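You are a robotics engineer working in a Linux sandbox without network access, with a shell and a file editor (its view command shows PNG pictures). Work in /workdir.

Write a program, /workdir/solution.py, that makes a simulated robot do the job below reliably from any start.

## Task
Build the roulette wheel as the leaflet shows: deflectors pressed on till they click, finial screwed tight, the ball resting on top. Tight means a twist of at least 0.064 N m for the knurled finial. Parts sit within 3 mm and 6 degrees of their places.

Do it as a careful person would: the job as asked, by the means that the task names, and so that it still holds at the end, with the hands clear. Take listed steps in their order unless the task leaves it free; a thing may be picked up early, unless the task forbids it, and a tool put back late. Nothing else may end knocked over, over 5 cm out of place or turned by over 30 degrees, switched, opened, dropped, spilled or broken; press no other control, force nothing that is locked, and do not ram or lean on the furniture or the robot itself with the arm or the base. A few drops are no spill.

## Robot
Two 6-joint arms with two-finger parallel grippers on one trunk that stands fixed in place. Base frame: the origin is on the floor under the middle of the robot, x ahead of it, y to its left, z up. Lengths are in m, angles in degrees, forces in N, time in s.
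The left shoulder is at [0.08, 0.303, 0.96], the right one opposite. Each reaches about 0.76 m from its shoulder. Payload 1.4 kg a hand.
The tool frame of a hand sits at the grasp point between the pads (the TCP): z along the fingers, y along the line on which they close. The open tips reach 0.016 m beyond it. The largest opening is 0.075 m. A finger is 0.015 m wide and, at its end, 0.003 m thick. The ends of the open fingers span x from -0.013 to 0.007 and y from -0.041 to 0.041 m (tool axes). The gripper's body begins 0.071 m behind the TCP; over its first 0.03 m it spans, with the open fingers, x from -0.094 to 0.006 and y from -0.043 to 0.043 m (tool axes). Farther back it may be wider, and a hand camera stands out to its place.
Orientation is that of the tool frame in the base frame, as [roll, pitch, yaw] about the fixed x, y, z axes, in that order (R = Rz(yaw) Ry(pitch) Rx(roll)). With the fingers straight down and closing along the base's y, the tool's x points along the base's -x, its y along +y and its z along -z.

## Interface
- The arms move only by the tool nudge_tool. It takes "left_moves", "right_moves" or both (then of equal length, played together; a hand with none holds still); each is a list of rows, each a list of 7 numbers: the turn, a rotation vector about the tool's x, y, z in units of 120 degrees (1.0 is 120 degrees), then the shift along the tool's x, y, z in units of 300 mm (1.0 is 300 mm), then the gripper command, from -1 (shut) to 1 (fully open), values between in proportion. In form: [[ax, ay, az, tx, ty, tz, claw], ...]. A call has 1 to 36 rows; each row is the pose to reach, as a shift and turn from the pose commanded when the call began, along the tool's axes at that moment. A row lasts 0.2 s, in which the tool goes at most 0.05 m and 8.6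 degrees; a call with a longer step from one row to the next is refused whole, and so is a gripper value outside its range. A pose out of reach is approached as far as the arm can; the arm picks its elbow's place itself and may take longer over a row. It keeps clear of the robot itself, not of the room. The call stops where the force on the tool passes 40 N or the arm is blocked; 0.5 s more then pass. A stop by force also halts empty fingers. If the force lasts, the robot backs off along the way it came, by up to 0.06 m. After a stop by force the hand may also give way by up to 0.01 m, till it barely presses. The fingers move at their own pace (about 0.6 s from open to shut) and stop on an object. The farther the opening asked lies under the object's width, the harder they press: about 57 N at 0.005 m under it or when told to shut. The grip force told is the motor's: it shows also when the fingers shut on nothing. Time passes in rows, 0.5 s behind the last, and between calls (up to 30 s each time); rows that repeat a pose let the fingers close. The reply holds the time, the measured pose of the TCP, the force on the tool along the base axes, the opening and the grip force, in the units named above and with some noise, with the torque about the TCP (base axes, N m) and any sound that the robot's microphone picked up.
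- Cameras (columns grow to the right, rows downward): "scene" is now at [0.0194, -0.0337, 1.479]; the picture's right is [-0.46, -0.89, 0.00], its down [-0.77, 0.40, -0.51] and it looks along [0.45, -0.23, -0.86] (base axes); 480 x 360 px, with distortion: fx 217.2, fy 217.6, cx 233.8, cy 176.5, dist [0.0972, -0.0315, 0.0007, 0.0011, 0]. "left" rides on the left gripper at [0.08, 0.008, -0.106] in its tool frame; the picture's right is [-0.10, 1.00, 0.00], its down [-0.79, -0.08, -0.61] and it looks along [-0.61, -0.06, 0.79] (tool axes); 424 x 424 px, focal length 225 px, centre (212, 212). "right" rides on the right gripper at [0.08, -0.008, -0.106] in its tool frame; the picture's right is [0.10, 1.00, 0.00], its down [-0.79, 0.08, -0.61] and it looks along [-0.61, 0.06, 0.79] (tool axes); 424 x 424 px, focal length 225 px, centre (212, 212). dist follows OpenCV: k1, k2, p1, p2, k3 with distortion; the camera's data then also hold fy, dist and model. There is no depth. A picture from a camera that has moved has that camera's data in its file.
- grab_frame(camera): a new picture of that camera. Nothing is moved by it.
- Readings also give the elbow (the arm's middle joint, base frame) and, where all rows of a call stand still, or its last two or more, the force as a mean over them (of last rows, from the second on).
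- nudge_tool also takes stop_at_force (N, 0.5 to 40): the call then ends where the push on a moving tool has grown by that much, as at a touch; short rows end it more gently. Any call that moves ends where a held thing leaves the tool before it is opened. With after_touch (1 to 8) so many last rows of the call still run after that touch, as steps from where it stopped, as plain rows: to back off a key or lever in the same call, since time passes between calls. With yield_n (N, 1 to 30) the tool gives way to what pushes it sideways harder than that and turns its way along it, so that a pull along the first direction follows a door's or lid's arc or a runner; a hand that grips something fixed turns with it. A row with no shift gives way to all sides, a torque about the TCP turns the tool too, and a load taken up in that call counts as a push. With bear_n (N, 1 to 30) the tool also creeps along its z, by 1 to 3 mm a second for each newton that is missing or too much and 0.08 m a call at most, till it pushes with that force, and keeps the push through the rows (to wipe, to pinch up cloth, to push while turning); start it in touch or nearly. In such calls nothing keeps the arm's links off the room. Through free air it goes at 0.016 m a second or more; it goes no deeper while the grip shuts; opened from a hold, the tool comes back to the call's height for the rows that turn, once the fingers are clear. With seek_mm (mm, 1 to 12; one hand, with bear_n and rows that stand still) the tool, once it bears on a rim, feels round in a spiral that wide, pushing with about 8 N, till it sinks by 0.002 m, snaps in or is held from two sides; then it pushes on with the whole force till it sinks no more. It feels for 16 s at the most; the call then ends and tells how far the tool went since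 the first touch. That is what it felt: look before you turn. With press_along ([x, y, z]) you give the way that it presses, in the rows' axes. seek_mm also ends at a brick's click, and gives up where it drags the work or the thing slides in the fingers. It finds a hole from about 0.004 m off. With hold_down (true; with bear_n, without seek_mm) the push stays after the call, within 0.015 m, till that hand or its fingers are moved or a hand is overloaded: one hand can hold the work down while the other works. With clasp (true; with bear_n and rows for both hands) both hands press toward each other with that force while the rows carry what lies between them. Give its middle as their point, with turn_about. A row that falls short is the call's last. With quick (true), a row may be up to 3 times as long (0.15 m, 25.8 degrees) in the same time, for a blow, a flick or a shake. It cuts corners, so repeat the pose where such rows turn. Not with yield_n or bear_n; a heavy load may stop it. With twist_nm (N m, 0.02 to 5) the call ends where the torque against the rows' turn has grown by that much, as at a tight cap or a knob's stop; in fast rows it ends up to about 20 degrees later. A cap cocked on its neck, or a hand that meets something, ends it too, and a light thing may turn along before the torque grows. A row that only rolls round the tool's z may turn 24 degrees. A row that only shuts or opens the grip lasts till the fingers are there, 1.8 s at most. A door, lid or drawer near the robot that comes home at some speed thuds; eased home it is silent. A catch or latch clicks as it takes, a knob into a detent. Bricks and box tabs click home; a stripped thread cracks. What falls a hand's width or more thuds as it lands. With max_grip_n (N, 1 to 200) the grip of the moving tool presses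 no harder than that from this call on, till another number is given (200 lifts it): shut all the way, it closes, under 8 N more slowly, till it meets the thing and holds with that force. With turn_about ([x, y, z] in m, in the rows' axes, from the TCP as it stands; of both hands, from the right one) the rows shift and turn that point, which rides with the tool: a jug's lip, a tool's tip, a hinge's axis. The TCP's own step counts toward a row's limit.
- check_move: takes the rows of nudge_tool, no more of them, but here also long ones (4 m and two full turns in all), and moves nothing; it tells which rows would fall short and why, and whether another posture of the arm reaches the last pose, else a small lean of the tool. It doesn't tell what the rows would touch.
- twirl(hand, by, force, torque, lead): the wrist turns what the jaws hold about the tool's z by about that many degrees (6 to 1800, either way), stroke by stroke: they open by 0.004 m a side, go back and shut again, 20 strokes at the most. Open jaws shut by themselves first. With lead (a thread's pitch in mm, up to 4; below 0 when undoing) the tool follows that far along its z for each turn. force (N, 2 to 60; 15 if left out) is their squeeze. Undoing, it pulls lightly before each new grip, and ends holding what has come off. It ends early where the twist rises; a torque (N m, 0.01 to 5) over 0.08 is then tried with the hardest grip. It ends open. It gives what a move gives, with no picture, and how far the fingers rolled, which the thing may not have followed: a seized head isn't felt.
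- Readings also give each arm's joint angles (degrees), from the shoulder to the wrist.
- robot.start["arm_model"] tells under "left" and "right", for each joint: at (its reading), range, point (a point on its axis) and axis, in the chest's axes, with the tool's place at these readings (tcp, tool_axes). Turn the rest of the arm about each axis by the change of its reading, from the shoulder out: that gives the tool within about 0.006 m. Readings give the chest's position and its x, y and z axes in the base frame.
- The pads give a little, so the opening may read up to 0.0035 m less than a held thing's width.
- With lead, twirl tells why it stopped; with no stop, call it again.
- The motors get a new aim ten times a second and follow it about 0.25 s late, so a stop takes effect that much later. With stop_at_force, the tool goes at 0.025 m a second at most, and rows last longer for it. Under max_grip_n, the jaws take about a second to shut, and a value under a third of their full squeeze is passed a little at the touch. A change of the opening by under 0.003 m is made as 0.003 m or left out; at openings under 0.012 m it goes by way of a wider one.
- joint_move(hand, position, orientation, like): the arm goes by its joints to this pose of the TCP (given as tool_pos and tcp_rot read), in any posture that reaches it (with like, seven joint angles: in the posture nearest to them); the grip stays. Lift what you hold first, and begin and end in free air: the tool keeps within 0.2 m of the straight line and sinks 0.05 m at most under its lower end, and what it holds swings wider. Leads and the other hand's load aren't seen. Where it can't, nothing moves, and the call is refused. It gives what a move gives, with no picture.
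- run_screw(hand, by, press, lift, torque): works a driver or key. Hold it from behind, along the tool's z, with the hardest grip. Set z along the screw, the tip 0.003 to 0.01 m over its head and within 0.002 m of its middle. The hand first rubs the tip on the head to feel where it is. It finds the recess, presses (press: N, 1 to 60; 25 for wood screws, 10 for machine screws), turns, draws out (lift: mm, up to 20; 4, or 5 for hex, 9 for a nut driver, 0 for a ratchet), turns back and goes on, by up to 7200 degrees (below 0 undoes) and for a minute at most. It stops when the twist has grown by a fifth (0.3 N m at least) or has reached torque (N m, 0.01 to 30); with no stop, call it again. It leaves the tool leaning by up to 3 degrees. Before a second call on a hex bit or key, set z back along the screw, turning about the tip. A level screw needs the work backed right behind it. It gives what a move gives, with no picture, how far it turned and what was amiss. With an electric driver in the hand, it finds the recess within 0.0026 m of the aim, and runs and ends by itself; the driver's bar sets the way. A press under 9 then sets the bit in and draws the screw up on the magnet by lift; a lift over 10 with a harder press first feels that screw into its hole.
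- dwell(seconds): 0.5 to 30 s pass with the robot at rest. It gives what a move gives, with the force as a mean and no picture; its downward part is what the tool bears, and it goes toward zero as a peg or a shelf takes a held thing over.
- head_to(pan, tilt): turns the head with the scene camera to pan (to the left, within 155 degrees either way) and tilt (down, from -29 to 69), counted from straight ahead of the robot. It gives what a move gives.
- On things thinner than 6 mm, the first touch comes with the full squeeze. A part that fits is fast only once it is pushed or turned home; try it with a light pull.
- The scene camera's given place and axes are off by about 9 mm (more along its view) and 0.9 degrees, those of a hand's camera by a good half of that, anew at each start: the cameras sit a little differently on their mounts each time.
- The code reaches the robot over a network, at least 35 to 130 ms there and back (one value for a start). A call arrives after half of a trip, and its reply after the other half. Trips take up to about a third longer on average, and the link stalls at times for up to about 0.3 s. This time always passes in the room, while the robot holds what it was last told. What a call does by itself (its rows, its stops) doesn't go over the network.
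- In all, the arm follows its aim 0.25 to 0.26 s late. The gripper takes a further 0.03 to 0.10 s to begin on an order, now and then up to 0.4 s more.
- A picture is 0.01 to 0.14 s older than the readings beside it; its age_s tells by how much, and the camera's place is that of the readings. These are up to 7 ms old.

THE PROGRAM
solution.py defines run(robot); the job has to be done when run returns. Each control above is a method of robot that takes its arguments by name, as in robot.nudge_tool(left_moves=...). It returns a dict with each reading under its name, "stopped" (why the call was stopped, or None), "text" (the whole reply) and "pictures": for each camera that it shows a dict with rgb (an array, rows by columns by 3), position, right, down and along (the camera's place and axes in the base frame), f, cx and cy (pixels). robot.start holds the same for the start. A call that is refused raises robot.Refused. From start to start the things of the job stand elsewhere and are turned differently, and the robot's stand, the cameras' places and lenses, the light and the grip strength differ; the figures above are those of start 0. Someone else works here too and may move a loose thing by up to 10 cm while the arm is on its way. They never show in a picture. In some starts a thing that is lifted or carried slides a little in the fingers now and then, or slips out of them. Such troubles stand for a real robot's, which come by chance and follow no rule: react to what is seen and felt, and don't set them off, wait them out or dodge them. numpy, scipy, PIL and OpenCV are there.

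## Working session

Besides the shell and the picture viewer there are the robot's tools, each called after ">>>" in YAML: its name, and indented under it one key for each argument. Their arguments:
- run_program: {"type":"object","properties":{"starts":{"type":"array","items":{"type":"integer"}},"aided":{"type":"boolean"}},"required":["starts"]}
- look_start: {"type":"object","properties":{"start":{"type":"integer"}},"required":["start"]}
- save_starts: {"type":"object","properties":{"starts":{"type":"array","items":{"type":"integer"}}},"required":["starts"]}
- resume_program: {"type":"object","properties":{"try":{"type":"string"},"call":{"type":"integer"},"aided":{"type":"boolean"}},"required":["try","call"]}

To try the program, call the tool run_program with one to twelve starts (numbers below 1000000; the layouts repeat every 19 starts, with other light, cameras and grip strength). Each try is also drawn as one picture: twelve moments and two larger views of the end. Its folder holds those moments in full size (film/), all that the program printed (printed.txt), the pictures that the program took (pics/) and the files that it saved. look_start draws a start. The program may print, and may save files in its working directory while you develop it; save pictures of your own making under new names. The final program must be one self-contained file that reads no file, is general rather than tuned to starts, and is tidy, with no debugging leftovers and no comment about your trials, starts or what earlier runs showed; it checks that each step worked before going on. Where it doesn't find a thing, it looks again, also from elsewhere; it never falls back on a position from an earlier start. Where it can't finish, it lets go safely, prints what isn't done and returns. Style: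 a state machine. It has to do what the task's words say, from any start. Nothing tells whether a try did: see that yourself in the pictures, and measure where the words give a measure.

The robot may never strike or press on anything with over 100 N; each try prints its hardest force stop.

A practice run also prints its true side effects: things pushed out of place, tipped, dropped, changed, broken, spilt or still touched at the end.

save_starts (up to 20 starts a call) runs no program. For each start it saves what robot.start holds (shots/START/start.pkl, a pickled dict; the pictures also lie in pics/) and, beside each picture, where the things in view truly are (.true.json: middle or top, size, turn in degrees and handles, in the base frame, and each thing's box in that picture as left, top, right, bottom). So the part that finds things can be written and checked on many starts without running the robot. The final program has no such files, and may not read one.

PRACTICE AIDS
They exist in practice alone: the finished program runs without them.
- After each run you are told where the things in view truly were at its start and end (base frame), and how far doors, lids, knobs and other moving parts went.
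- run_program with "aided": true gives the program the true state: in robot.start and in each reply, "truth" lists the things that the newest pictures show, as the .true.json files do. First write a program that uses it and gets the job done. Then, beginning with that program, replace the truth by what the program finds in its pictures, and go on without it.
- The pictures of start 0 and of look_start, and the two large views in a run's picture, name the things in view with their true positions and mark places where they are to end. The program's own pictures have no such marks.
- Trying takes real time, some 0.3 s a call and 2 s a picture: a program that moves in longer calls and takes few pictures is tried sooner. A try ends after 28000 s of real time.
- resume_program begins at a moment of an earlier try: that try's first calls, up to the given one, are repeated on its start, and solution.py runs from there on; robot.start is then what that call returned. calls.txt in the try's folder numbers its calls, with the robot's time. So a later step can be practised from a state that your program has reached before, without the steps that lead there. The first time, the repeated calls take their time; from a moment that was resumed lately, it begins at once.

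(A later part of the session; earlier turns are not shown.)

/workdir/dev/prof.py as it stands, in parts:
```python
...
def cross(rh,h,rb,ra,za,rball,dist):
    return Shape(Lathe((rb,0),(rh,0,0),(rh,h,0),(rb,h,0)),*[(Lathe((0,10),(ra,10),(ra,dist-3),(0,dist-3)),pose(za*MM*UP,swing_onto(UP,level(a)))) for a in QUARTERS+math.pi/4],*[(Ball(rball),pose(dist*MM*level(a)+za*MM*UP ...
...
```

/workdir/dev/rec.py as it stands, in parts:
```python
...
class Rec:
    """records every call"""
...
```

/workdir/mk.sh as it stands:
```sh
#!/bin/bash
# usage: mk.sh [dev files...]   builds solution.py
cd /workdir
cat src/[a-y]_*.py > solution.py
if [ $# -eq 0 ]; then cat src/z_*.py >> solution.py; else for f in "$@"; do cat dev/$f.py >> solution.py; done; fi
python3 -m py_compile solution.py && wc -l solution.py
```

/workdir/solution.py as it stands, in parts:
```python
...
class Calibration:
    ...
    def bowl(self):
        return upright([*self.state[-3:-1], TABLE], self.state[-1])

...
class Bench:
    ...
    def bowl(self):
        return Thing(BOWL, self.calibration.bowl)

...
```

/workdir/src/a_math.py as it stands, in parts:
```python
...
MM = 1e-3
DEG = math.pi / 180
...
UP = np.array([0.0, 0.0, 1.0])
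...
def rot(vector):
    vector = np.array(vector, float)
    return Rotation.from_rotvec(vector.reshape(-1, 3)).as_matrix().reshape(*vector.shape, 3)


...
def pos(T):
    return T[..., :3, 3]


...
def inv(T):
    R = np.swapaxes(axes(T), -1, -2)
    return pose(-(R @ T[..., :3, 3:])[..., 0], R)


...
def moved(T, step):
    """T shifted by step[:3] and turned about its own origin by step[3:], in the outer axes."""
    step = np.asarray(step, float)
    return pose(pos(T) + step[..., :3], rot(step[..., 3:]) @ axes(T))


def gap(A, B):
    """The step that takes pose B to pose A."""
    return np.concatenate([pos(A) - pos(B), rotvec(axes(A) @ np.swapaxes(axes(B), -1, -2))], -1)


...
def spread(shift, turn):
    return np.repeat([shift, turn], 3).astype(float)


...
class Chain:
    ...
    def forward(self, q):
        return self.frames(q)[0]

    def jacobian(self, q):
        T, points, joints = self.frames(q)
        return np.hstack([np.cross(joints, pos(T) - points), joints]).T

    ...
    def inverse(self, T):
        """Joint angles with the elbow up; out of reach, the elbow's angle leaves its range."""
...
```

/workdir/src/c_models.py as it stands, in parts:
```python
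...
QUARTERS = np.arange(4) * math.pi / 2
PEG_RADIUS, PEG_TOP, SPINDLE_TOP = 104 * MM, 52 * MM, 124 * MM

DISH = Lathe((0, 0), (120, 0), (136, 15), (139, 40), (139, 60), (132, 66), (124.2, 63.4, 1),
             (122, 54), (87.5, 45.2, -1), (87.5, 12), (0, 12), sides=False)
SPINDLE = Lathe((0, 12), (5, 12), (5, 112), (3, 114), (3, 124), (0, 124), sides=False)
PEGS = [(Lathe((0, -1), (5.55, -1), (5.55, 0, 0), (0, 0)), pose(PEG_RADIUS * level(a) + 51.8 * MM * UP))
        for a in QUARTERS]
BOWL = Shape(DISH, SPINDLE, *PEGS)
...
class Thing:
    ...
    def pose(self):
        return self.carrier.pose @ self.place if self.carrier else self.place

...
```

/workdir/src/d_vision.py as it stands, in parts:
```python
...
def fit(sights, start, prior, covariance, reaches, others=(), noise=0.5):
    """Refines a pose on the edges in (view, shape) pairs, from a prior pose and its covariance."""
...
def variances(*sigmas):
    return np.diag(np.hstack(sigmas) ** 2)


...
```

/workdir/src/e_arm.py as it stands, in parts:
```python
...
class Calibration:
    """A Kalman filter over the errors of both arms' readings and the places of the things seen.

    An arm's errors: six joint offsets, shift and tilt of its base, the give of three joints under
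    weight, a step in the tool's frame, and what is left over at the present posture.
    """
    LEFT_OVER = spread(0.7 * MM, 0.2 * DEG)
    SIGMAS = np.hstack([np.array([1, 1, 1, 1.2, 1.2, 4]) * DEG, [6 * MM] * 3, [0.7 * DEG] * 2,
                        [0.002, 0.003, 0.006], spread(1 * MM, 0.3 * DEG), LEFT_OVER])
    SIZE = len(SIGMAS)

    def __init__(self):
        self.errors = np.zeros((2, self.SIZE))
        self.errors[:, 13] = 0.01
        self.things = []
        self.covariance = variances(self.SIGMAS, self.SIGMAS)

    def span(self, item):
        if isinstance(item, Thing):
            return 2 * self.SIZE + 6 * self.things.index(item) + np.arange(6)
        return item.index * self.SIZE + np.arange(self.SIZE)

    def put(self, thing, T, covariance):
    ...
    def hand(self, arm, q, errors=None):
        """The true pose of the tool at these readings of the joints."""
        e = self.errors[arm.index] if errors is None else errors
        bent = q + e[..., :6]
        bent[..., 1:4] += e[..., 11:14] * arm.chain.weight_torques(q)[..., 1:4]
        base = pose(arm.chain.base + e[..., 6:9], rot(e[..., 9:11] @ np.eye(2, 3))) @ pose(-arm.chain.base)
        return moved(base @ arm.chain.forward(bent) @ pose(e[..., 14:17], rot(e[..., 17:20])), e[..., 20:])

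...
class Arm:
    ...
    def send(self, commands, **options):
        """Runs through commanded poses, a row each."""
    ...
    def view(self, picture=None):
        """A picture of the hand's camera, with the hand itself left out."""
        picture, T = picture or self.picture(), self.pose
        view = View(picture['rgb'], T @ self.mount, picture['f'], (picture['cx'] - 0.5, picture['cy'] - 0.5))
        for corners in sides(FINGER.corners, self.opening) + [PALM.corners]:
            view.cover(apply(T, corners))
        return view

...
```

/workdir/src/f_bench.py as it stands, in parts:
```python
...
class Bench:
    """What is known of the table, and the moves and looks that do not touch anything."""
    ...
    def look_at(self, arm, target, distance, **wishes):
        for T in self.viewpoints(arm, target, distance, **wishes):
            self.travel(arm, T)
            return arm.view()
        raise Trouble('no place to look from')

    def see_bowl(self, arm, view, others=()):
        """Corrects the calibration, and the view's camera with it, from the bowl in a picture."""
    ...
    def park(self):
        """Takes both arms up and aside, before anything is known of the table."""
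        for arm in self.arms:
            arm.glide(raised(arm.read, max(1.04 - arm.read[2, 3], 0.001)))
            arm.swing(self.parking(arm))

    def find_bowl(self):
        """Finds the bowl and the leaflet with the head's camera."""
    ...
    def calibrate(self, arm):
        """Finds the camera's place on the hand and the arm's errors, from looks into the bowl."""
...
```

View /workdir/pics/leaf2.png

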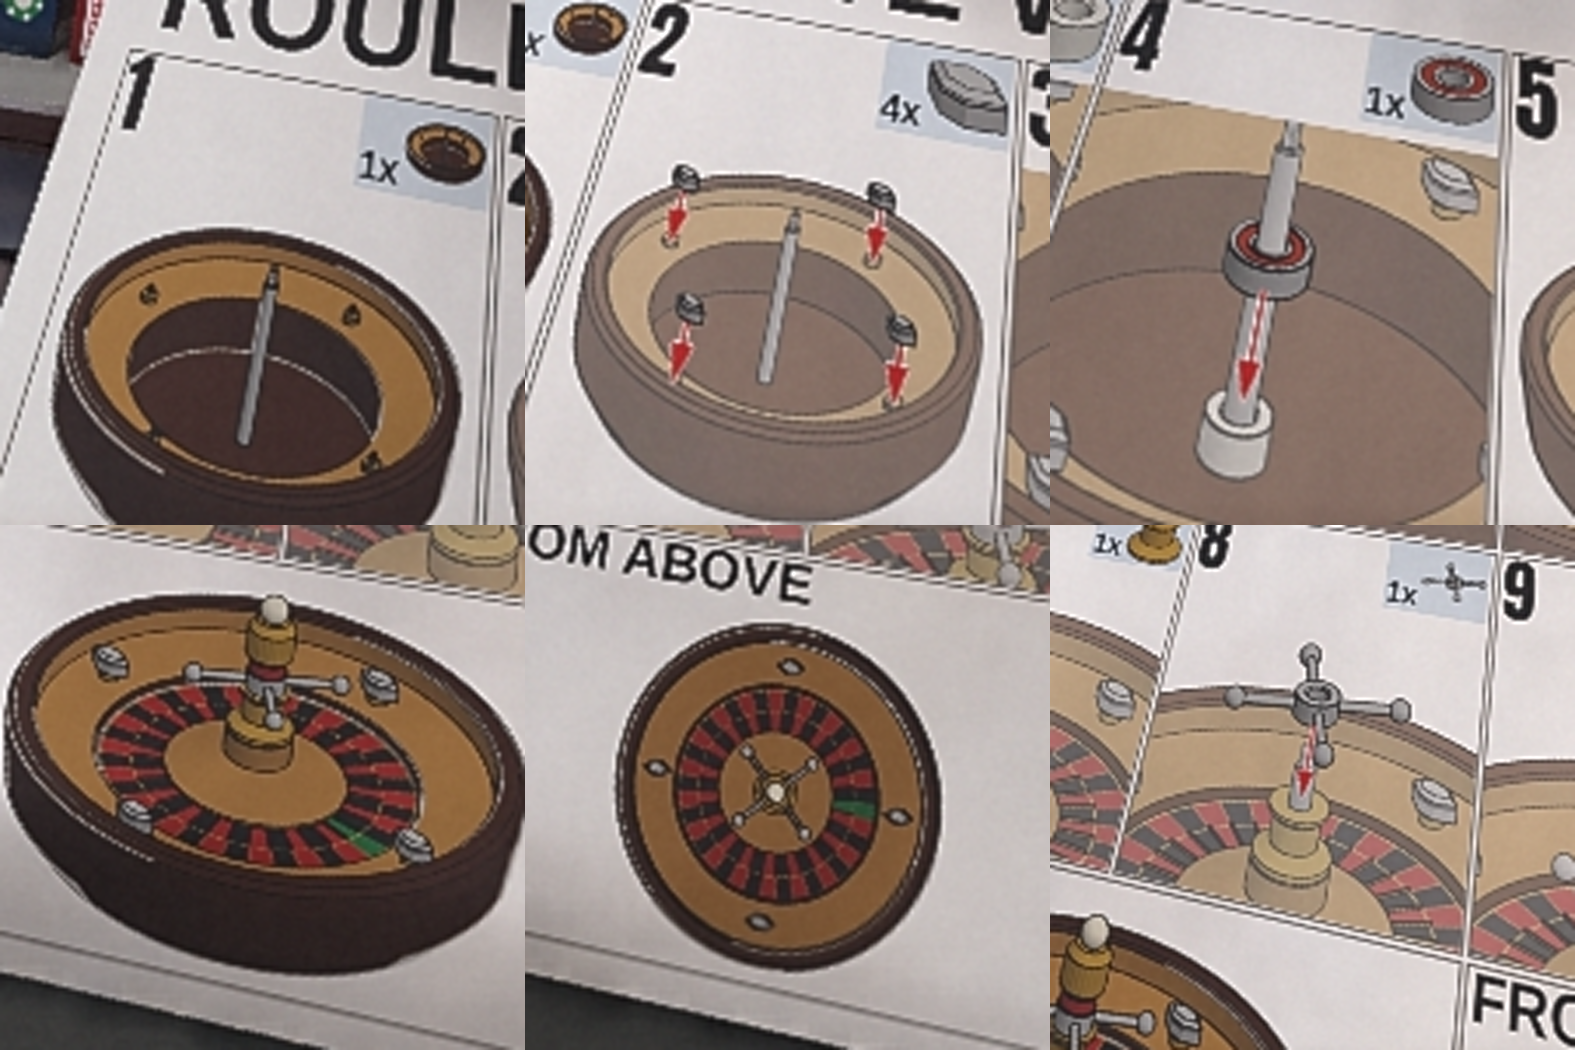

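View /workdir/pics/parts.png

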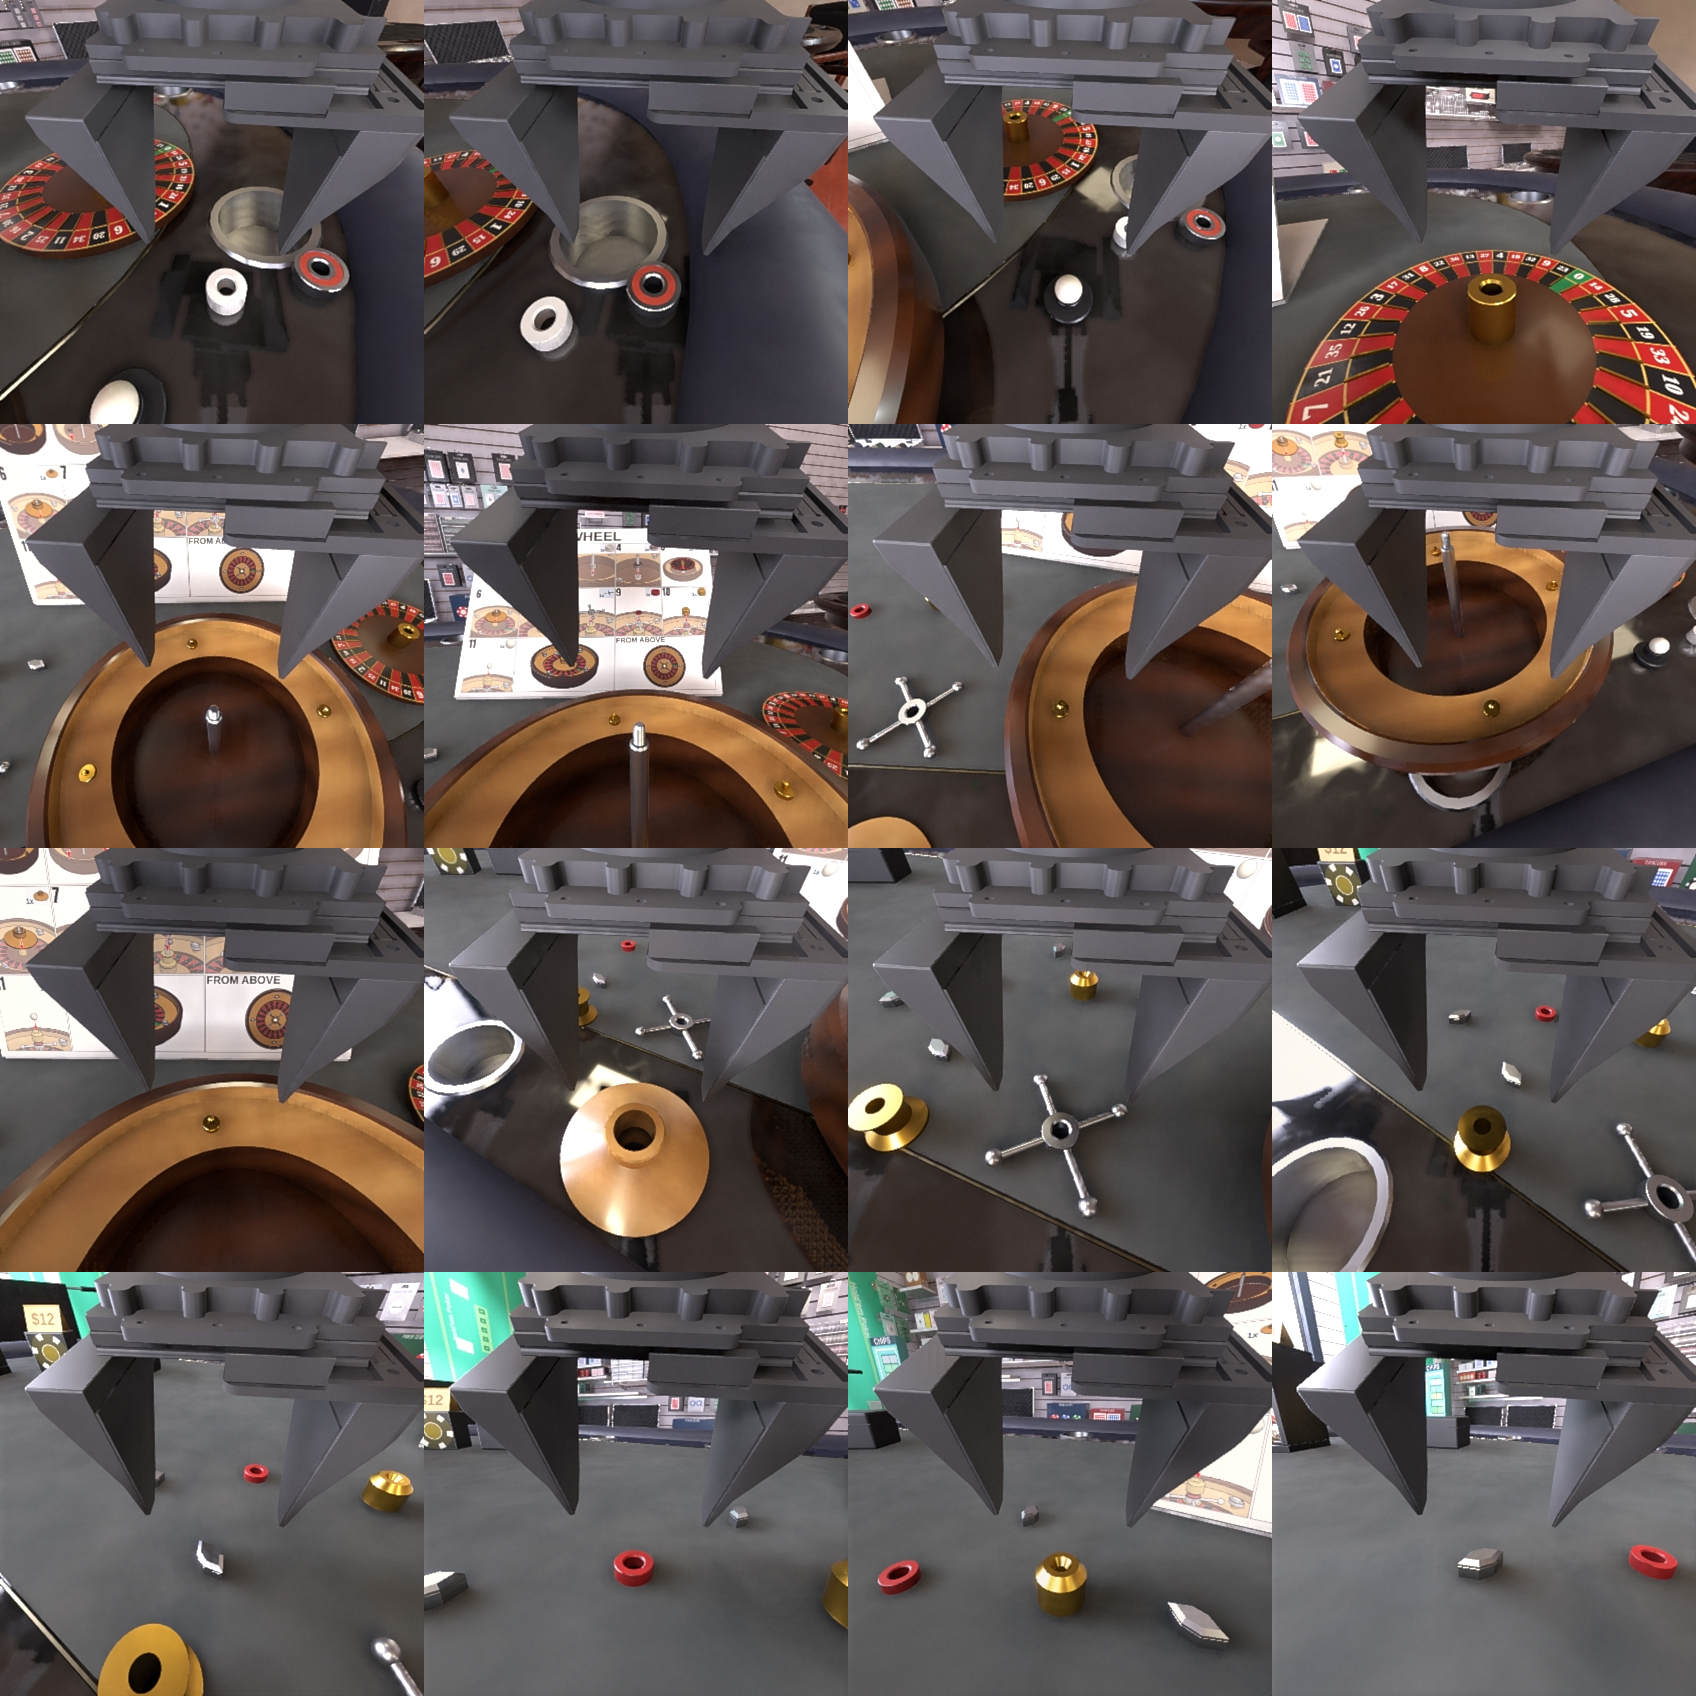

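```bash
cd /workdir; python3 - <<'E'
import cv2,glob,numpy as np
f=sorted(glob.glob('runs/011_start0/pics/*right.png'))[1:17]
L=[cv2.imread(x) for x in f]
cv2.imwrite('pics/z.png',np.vstack([np.hstack(L[k:k+4]) for k in range(0,16,4)]))
E
```

```text
(no output)
```

View /workdir/pics/z.png

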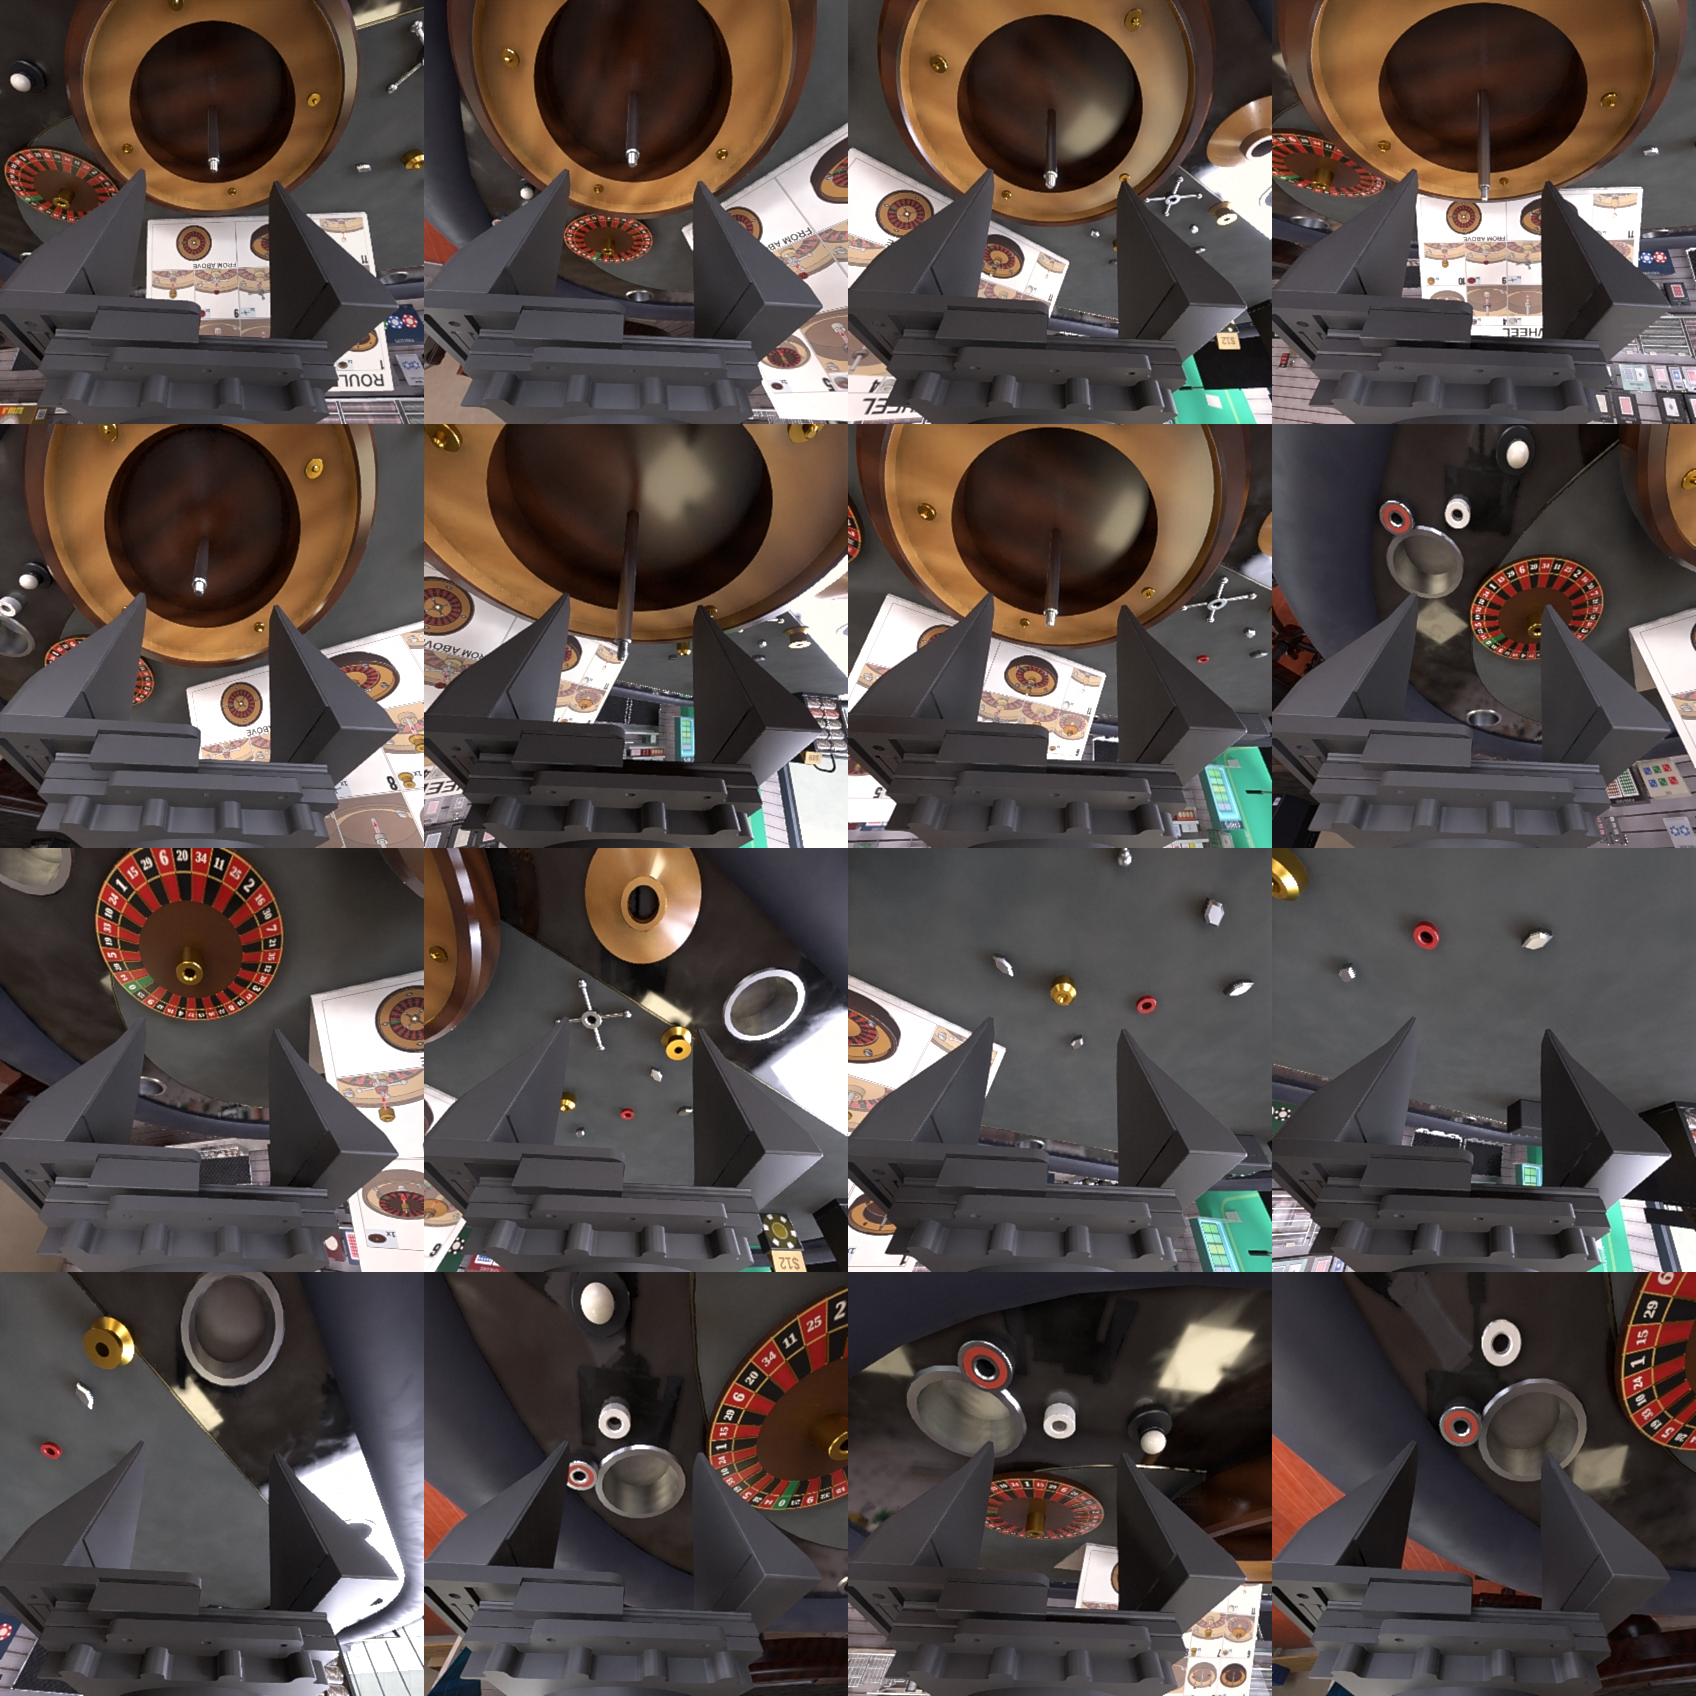

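```bash
cd /workdir; python3 - <<'E'
import re
s=open('src/e_arm.py').read()
s=s.replace('''    An arm's errors: six joint offsets, shift and tilt of its base, the give of three joints under
    weight, a step in the tool's frame, and what is left over at the present posture.
    """
    LEFT_OVER = spread(0.7 * MM, 0.2 * DEG)
    SIGMAS = np.hstack([np.array([1, 1, 1, 1.2, 1.2, 4]) * DEG, [6 * MM] * 3, [0.7 * DEG] * 2,
                        [0.002, 0.003, 0.006], spread(1 * MM, 0.3 * DEG), LEFT_OVER])
    SIZE = len(SIGMAS)

    def __init__(self):
        self.errors = np.zeros((2, self.SIZE))
        self.errors[:, 13] = 0.01
''','''    An arm's errors: six joint offsets, shift and tilt of its base, the give of three joints under
    weight, a step in the tool's frame, and what is left over in each joint at the present posture.
    """
    LEFT_OVER = np.full(6, 0.12 * DEG)
    SIGMAS = np.hstack([np.array([0.8, 0.6, 0.6, 1.5, 1.3, 4]) * DEG, [5 * MM] * 3, [0.3 * DEG, 0.5 * DEG],
                        [0.001, 0.002, 0.003], spread(0.8 * MM, 0.25 * DEG), LEFT_OVER])
    SIZE = len(SIGMAS)

    def __init__(self):
        self.errors = np.zeros((2, self.SIZE))
        self.errors[:, 10:14] = -0.7 * DEG, 0.0008, 0, 0.0055
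''')
s=s.replace('''        """The true pose of the tool at these readings of the joints."""''','''        """The true pose of the tool at these angles of the joints."""''')
s=s.replace("bent = q + e[..., :6]\n","bent = q + e[..., :6] + e[..., 20:]\n")
s=s.replace("return moved(base @ arm.chain.forward(bent) @ pose(e[..., 14:17], rot(e[..., 17:20])), e[..., 20:])","return base @ arm.chain.forward(bent) @ pose(e[..., 14:17], rot(e[..., 17:20]))")
open('src/e_arm.py','w').write(s)
s=open('src/c_models.py').read()
s=s.replace("(132, 66), (124.2, 63.4, 1),\n             (122, 54), (87.5, 45.2, -1)","(132, 65), (124.2, 62, 1),\n             (122, 53), (87.5, 43.8, -1)").replace("51.8 * MM * UP","PEG_TOP * UP").replace("104 * MM, 52 * MM","104 * MM, 50.4 * MM")
open('src/c_models.py','w').write(s)
E
cat > dev/x2.py <<'E'

def run(robot):
    robot=Rec(robot); b=Bench(robot); out=[]
    try:
        b.park(); b.find_bowl(); R,L=b.arms; arm=R
        try: b.calibrate(arm)
        except Trouble as e: print(e); b.find_bowl(); b.calibrate(arm)
        c=pos(b.bowl.pose)
        v=b.look_at(arm,c+0.05*UP,0.2,pitch=0.0); b.see_bowl(arm,v)
        for j in (0,1,2,3,4,5):
            q0=arm.chain.inverse(arm.command); st=(0.25 if j<3 else 0.5)*DEG
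            for k in list(range(1,7))+list(range(5,-7,-1))+list(range(-5,1)):
                q=q0.copy(); q[j]+=k*st; arm.send([arm.chain.forward(q)]*2)
                v=arm.view(); f=fit([(v,BOWL)],b.bowl.pose,b.bowl.pose,variances(spread(0.005,0.03)),(4,2,1.5,1.5))
                true=b.bowl.pose@inv(f.pose)@arm.pose; J=arm.chain.jacobian(arm.q)
                W=np.linalg.inv(f.covariance); Jb=J.copy(); Jb[:3]+=np.cross(J[3:].T,pos(f.pose)-pos(arm.pose)).T
                d=(Jb[:,j]@W@gap(b.bowl.pose,f.pose))/(Jb[:,j]@W@Jb[:,j])
                print(j,'cmd %.2f read %.3f true-read %.3f'%((q[j]-q0[j])/DEG,(arm.q[j]-q0[j])/DEG,d/DEG),(arm.q-q)/DEG,arm.force)
    except Exception: traceback.print_exc()
    print('cpu',time.process_time())
E
./mk.sh rec x2
```

```text
1044 solution.py
```

>>> run_program:
  starts: [4]
  aided: true

```text
start 4: the program ran to its end; ended at 206 s after 315 calls; force stops 0; side effects: none; picture: runs/012_start4/film.png
truly, at the start (base frame, m): roulette bowl middle [0.363, -0.339, 0.797], turned -93.0 degrees; white spacer middle [0.286, -0.638, 0.741], turned -160.0 degrees; ball bearing middle [0.267, -0.579, 0.74], turned -45.0 degrees; numbered wheel middle [0.463, -0.694, 0.752], turned -60.0 degrees; wooden cone middle [0.464, -0.06, 0.749], turned -73.0 degrees; brass turret middle [0.315, -0.086, 0.747], turned -178.0 degrees; cross handle middle [0.594, -0.045, 0.74], turned 119.0 degrees; red collar middle [0.44, 0.036, 0.738], turned -97.0 degrees; roulette ball middle [0.295, -0.522, 0.753], turned -90.0 degrees; knurled finial middle [0.497, -0.157, 0.747], turned -26.0 degrees; diamond deflector middle [0.39, 0.034, 0.74], turned -121.0 degrees; diamond deflector middle [0.365, -0.117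, 0.74], turned -111.0 degrees; diamond deflector middle [0.353, 0.169, 0.74], turned 51.0 degrees; diamond deflector middle [0.406, 0.092, 0.74], turned 135.0 degrees; ball stand middle [0.295, -0.522, 0.741], turned -90.0 degrees; brown chip carrier middle [0.506, 0.72, 0.87], turned -60.0 degrees
truly, at the end (base frame, m): roulette bowl middle [0.363, -0.339, 0.797], turned -93.0 degrees; numbered wheel middle [0.463, -0.694, 0.752], turned -60.0 degrees; wooden cone middle [0.464, -0.06, 0.749], turned -73.0 degrees; brass turret middle [0.315, -0.086, 0.747], turned -178.0 degrees; cross handle middle [0.594, -0.045, 0.74], turned 119.0 degrees; red collar middle [0.44, 0.036, 0.738], turned -97.0 degrees; knurled finial middle [0.497, -0.157, 0.747], turned -26.0 degrees; diamond deflector middle [0.39, 0.034, 0.74], turned -121.0 degrees; diamond deflector middle [0.365, -0.117, 0.74], turned -111.0 degrees; diamond deflector middle [0.353, 0.169, 0.74], turned 51.0 degrees; diamond deflector middle [0.406, 0.092, 0.74], turned 135.0 degrees; roulette leaflet middle [0.698, -0.339, 0.868], turned -84.0 degrees
.136 [ 0.09  0.53  0.87 -1.54 -0.16 -0.03] [ 1.5  0.4 -0.6]
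4 cmd -0.50 read -0.860 true-read 0.064 [ 0.12  0.53  0.92 -1.58 -0.36  0.01] [1.4 0.4 0.4]
4 cmd 0.00 read -0.262 true-read 0.048 [ 0.05  0.53  0.92 -1.57 -0.26 -0.06] [ 0.1 -0.1 -0.7]
5 cmd 0.50 read 0.377 true-read 0.288 [ 0.09  0.49  0.94 -1.57 -0.35 -0.12] [-0.9  0.6 -0.4]
5 cmd 1.00 read 0.908 true-read 0.618 [ 0.02  0.58  0.81 -1.52 -0.13 -0.09] [-0.6  0.3  1.1]
5 cmd 1.50 read 1.223 true-read 0.530 [ 0.04  0.57  0.81 -1.41 -0.12 -0.28] [-0.4  0.8  0.4]
5 cmd 2.00 read 1.832 true-read 0.167 [ 0.14  0.63  0.74 -1.4  -0.1  -0.17] [-0.7  0.3  0.7]
5 cmd 2.50 read 2.398 true-read 0.193 [ 0.11  0.62  0.76 -1.41 -0.09 -0.1 ] [-0.7  0.  -0.2]
5 cmd 3.00 read 2.777 true-read 0.209 [ 0.09  0.63  0.74 -1.41 -0.07 -0.22] [ 0.5 -0.4  0. ]
5 cmd 2.50 read 2.723 true-read 0.154 [ 0.14  0.53  0.86 -1.54 -0.08  0.22] [ 0.  -0.1  0.5]
5 cmd 2.00 read 2.488 true-read 0.270 [ 0.1   0.54  0.83 -1.51 -0.09  0.49] [-0.2  0.3  0. ]
5 cmd 1.50 read 1.769 true-read 0.494 [ 0.08  0.53  0.88 -1.55 -0.11  0.27] [1.6 0.  0.8]
5 cmd 1.00 read 1.305 true-read 0.299 [ 0.12  0.53  0.86 -1.53 -0.12  0.3 ] [-0.2 -1.  -0.1]
5 cmd 0.50 read 0.812 true-read 0.352 [ 0.12  0.6   0.81 -1.54 -0.14  0.31] [0.  0.1 0.3]
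5 cmd 0.00 read 0.286 true-read 0.200 [ 0.1   0.59  0.83 -1.54 -0.05  0.29] [0.3 0.  0.2]
5 cmd -0.50 read -0.211 true-read 0.262 [ 0.1   0.59  0.85 -1.56 -0.07  0.29] [-0.2  0.1  1.4]
5 cmd -1.00 read -0.708 true-read 0.267 [ 0.1   0.58  0.87 -1.56 -0.08  0.29] [1.3 0.1 1.3]
5 cmd -1.50 read -1.185 true-read 0.532 [ 0.03  0.56  0.91 -1.49 -0.1   0.32] [-2.7 -0.7 -0.7]
5 cmd -2.00 read -1.750 true-read 0.502 [ 0.06  0.58  0.86 -1.45 -0.12  0.25] [-0.3  0.  -0.4]
5 cmd -2.50 read -2.216 true-read 0.438 [ 0.09  0.49  0.97 -1.57 -0.13  0.28] [ 0.3  0.6 -0.5]
5 cmd -3.00 read -2.600 true-read 0.796 [ 0.01  0.52  0.96 -1.58 -0.14  0.4 ] [ 1.  -0.5  0.1]
5 cmd -2.50 read -2.584 true-read 0.727 [ 0.03  0.51  0.96 -1.58 -0.14 -0.08] [0.  0.2 0. ]
5 cmd -2.00 read -2.212 true-read 0.446 [ 0.1   0.55  0.87 -1.52 -0.13 -0.21] [-0.3  0.5  0. ]
5 cmd -1.50 read -1.631 true-read 0.402 [ 0.08  0.58  0.81 -1.4  -0.11 -0.13] [-0.2 -0.2 -0.4]
5 cmd -1.00 read -1.309 true-read 0.345 [ 0.1   0.61  0.87 -1.49 -0.1  -0.31] [-0.7 -1.  -0.3]
5 cmd -0.50 read -0.704 true-read 0.552 [ 0.01  0.59  0.9  -1.5  -0.08 -0.2 ] [-0.1 -0.1 -0.6]
5 cmd 0.00 read -0.530 true-read 0.591 [-0.02  0.59  0.9  -1.51 -0.08 -0.53] [0.  0.  0.3]
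cpu 14.186955545
```

```bash
cd /workdir; head -4 runs/012_start4/printed.txt; grep -v '^cal' runs/012_start4/printed.txt | head -120 | cut -c1-80 | awk 'NR<=24 || (NR>24 && NR%2==0)'
```

```text
cal right 1.13 True 0.85 3.6
cal right 1.13 False 1.26 53.7
cal right 1.13 True 1.21 42.2
cal right 1.13 True 1.23 21.0
the right camera did not see the bowl where it was
0 cmd 0.25 read 0.205 true-read 0.005 [-0.04  0.33  0.8  -1.26 -0.25  0.19] [-0.
0 cmd 0.50 read 0.449 true-read 0.094 [-0.05  0.3   0.9  -1.42 -0.25  0.14] [-0.
0 cmd 0.75 read 0.635 true-read 0.111 [-0.11  0.32  0.81 -1.36 -0.25  0.22] [-1.
0 cmd 1.00 read 0.903 true-read 0.123 [-0.1   0.23  0.99 -1.54 -0.25  0.09] [-0.
0 cmd 1.25 read 1.064 true-read 0.059 [-0.19  0.37  0.74 -1.13 -0.16 -0.05] [-1.
0 cmd 1.50 read 1.433 true-read 0.134 [-0.07  0.45  0.7  -1.27 -0.26 -0.08] [-0.
0 cmd 1.25 read 1.402 true-read 0.141 [ 0.15  0.46  0.85 -1.43 -0.26 -0.01] [-0.
0 cmd 1.00 read 1.214 true-read 0.344 [ 0.21  0.39  0.93 -1.44 -0.26 -0.1 ] [ 1.
0 cmd 0.75 read 0.960 true-read 0.417 [ 0.21  0.42  0.85 -1.4  -0.26 -0.05] [-0.
0 cmd 0.50 read 0.760 true-read 0.383 [ 0.26  0.38  0.92 -1.42 -0.26 -0.05] [-0.
0 cmd 0.25 read 0.502 true-read 0.414 [ 0.25  0.41  0.93 -1.46 -0.26 -0.11] [-0.
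0 cmd 0.00 read 0.305 true-read 0.407 [ 0.3   0.31  0.98 -1.51 -0.26 -0.11] [ 0.
0 cmd -0.25 read 0.076 true-read 0.394 [ 0.33  0.3   1.08 -1.61 -0.26 -0.04] [-0
0 cmd -0.50 read -0.043 true-read 0.386 [ 0.46  0.29  1.03 -1.55 -0.26  0.05] [-
0 cmd -0.75 read -0.360 true-read 0.413 [ 0.39  0.41  0.9  -1.44 -0.26  0.03] [-
0 cmd -1.00 read -0.619 true-read 0.386 [ 0.38  0.32  1.06 -1.61 -0.26  0.07] [0
0 cmd -1.25 read -0.981 true-read 0.416 [ 0.27  0.34  0.93 -1.5  -0.26  0.01] [-
0 cmd -1.50 read -1.071 true-read 0.428 [ 0.43  0.35  0.92 -1.49 -0.26  0.02] [-
0 cmd -1.25 read -1.052 true-read 0.402 [ 0.2   0.37  0.84 -1.43 -0.26  0.04] [-
0 cmd -1.00 read -0.914 true-read 0.270 [ 0.09  0.37  0.83 -1.43 -0.26  0.07] [-
0 cmd -0.75 read -0.746 true-read 0.119 [ 0.    0.4   0.82 -1.44 -0.26  0.04] [-
0 cmd -0.50 read -0.520 true-read 0.104 [-0.02  0.4   0.9  -1.52 -0.26  0.07] [ 
0 cmd -0.25 read -0.273 true-read 0.091 [-0.02  0.43  0.8  -1.45 -0.26  0.12] [ 
1 cmd 0.25 read 0.514 true-read 0.033 [-0.07  0.26  0.79 -1.33 -0.26  0.12] [-1.
1 cmd 0.75 read 0.932 true-read -0.025 [-0.03  0.18  0.86 -1.42 -0.17  0.06] [-0
1 cmd 1.25 read 1.424 true-read 0.002 [-0.1   0.17  0.84 -1.39 -0.18 -0.01] [-0.
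1 cmd 1.25 read 1.768 true-read -0.024 [-0.12  0.52  0.59 -1.18 -0.18 -0.03] [-1
1 cmd 0.75 read 1.660 true-read 0.058 [-0.07  0.91  0.56 -1.34 -0.07  0.12] [ 2.
1 cmd 0.25 read 1.095 true-read 0.016 [-0.05  0.84  0.69 -1.41 -0.06  0.14] [-0.
1 cmd -0.25 read 0.674 true-read 0.020 [-0.02  0.92  0.74 -1.34 -0.07 -0.14] [ 0
1 cmd -0.75 read -0.077 true-read 0.030 [-0.04  0.67  0.82 -1.36 -0.05 -0.06] [1
1 cmd -1.25 read -0.397 true-read 0.042 [-0.16  0.85  0.79 -1.32  0.05 -0.17] [ 
1 cmd -1.25 read -0.511 true-read 0.045 [-0.13  0.74  0.82 -1.33  0.05 -0.14] [-
1 cmd -0.75 read -0.454 true-read 0.034 [-0.1   0.3   0.93 -1.5   0.05 -0.11] [1
1 cmd -0.25 read -0.388 true-read 0.014 [-0.06 -0.14  1.05 -1.58  0.05 -0.07] [ 
2 cmd 0.25 read 1.012 true-read 0.012 [-0.1   0.19  0.76 -1.53 -0.06 -0.01] [ 0.
2 cmd 0.75 read 1.527 true-read 0.023 [-0.14  0.12  0.78 -1.57 -0.07 -0.05] [ 0.
2 cmd 1.25 read 2.168 true-read -0.004 [-0.12  0.26  0.92 -1.75 -0.07 -0.03] [ 0
2 cmd 1.25 read 2.145 true-read -0.039 [-0.1   0.37  0.89 -1.64 -0.08 -0.01] [ 0
2 cmd 0.75 read 1.598 true-read 0.037 [ 0.05  0.52  0.85 -1.54 -0.07 -0.07] [ 1.
2 cmd 0.25 read 1.193 true-read 0.003 [-0.1   0.55  0.94 -1.57 -0.17 -0.02] [-1.
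2 cmd -0.25 read 0.881 true-read 0.004 [-0.02  0.55  1.13 -1.45 -0.06 -0.04] [-0
2 cmd -0.75 read 0.327 true-read 0.025 [ 0.07  0.59  1.08 -1.44 -0.15  0.15] [-1
2 cmd -1.25 read -0.699 true-read -0.005 [-0.05  0.57  0.55 -1.19 -0.04  0.04] [
2 cmd -1.25 read -0.983 true-read 0.010 [-0.02  0.58  0.27 -1.02 -0.04  0.07] [0
2 cmd -0.75 read -0.108 true-read 0.015 [-0.06  0.56  0.64 -1.28 -0.05  0.03] [0
2 cmd -0.25 read 0.280 true-read 0.005 [-0.11  0.59  0.53 -1.39  0.05 -0.03] [0.
3 cmd 0.50 read -1.150 true-read -0.055 [ 0.02  0.61  0.72 -1.65 -0.06  0.11] [-
3 cmd 1.50 read -0.504 true-read -0.091 [-0.11  0.61  0.87 -2.    0.02 -0.02] [1
3 cmd 2.50 read 0.651 true-read -0.143 [-0.14  0.63  0.9  -1.85 -0.01 -0.15] [-0
3 cmd 2.50 read 1.124 true-read -0.090 [ 0.    0.59  0.86 -1.38 -0.02 -0.2 ] [-1
3 cmd 1.50 read 0.384 true-read 0.079 [ 0.09  0.55  0.64 -1.12 -0.1  -0.22] [ 1.
3 cmd 0.50 read -0.711 true-read -0.040 [ 0.01  0.57  0.72 -1.21 -0.08 -0.21] [-
3 cmd -0.50 read -1.808 true-read 0.022 [-0.01  0.52  0.77 -1.31  0.04 -0.22] [0
3 cmd -1.50 read -2.554 true-read 0.090 [ 0.08  0.6   0.63 -1.05  0.06 -0.13] [ 
3 cmd -2.50 read -3.557 true-read 0.051 [-0.    0.49  0.85 -1.06  0.08 -0.21] [-
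3 cmd -2.50 read -4.154 true-read 0.035 [-0.01  0.54  0.8  -1.65  0.09 -0.12] [ 
3 cmd -1.50 read -3.392 true-read 0.012 [-0.05  0.55  0.83 -1.89  0.07 -0.16] [ 
3 cmd -0.50 read -2.233 true-read -0.030 [-0.07  0.54  0.87 -1.73 -0.05 -0.08] [
4 cmd 0.50 read -0.061 true-read 0.116 [ 0.03  0.55  0.91 -1.68 -0.56 -0.08] [ 0
4 cmd 1.50 read 1.334 true-read 0.092 [-0.    0.59  0.87 -1.45 -0.17 -0.11] [-0.
4 cmd 2.50 read 2.238 true-read 0.027 [ 0.06  0.57  1.   -1.65 -0.26 -0.05] [-1.
4 cmd 2.50 read 2.736 true-read 0.203 [-0.08  0.55  1.05 -1.67  0.24 -0.1 ] [-0.
4 cmd 1.50 read 1.638 true-read 0.153 [ 0.06  0.56  0.85 -1.5   0.14 -0.06] [ 1.
4 cmd 0.50 read 0.938 true-read 0.256 [-0.04  0.53  0.99 -1.63  0.44 -0.05] [-1.
4 cmd -0.50 read 0.037 true-read 0.345 [-0.08  0.58  0.92 -1.62  0.54 -0.09] [0.
4 cmd -1.50 read -1.266 true-read 0.246 [-0.01  0.54  0.77 -1.36  0.23 -0.12] [-
4 cmd -2.50 read -2.261 true-read 0.373 [-0.13  0.53  0.89 -1.57  0.24 -0.04] [-
4 cmd -2.50 read -2.763 true-read 0.090 [ 0.07  0.62  0.79 -1.47 -0.26 -0.04] [-
4 cmd -1.50 read -1.964 true-read 0.106 [ 0.04  0.64  0.73 -1.43 -0.46 -0.07] [ 
4 cmd -0.50 read -0.860 true-read 0.064 [ 0.12  0.53  0.92 -1.58 -0.36  0.01] [1
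```

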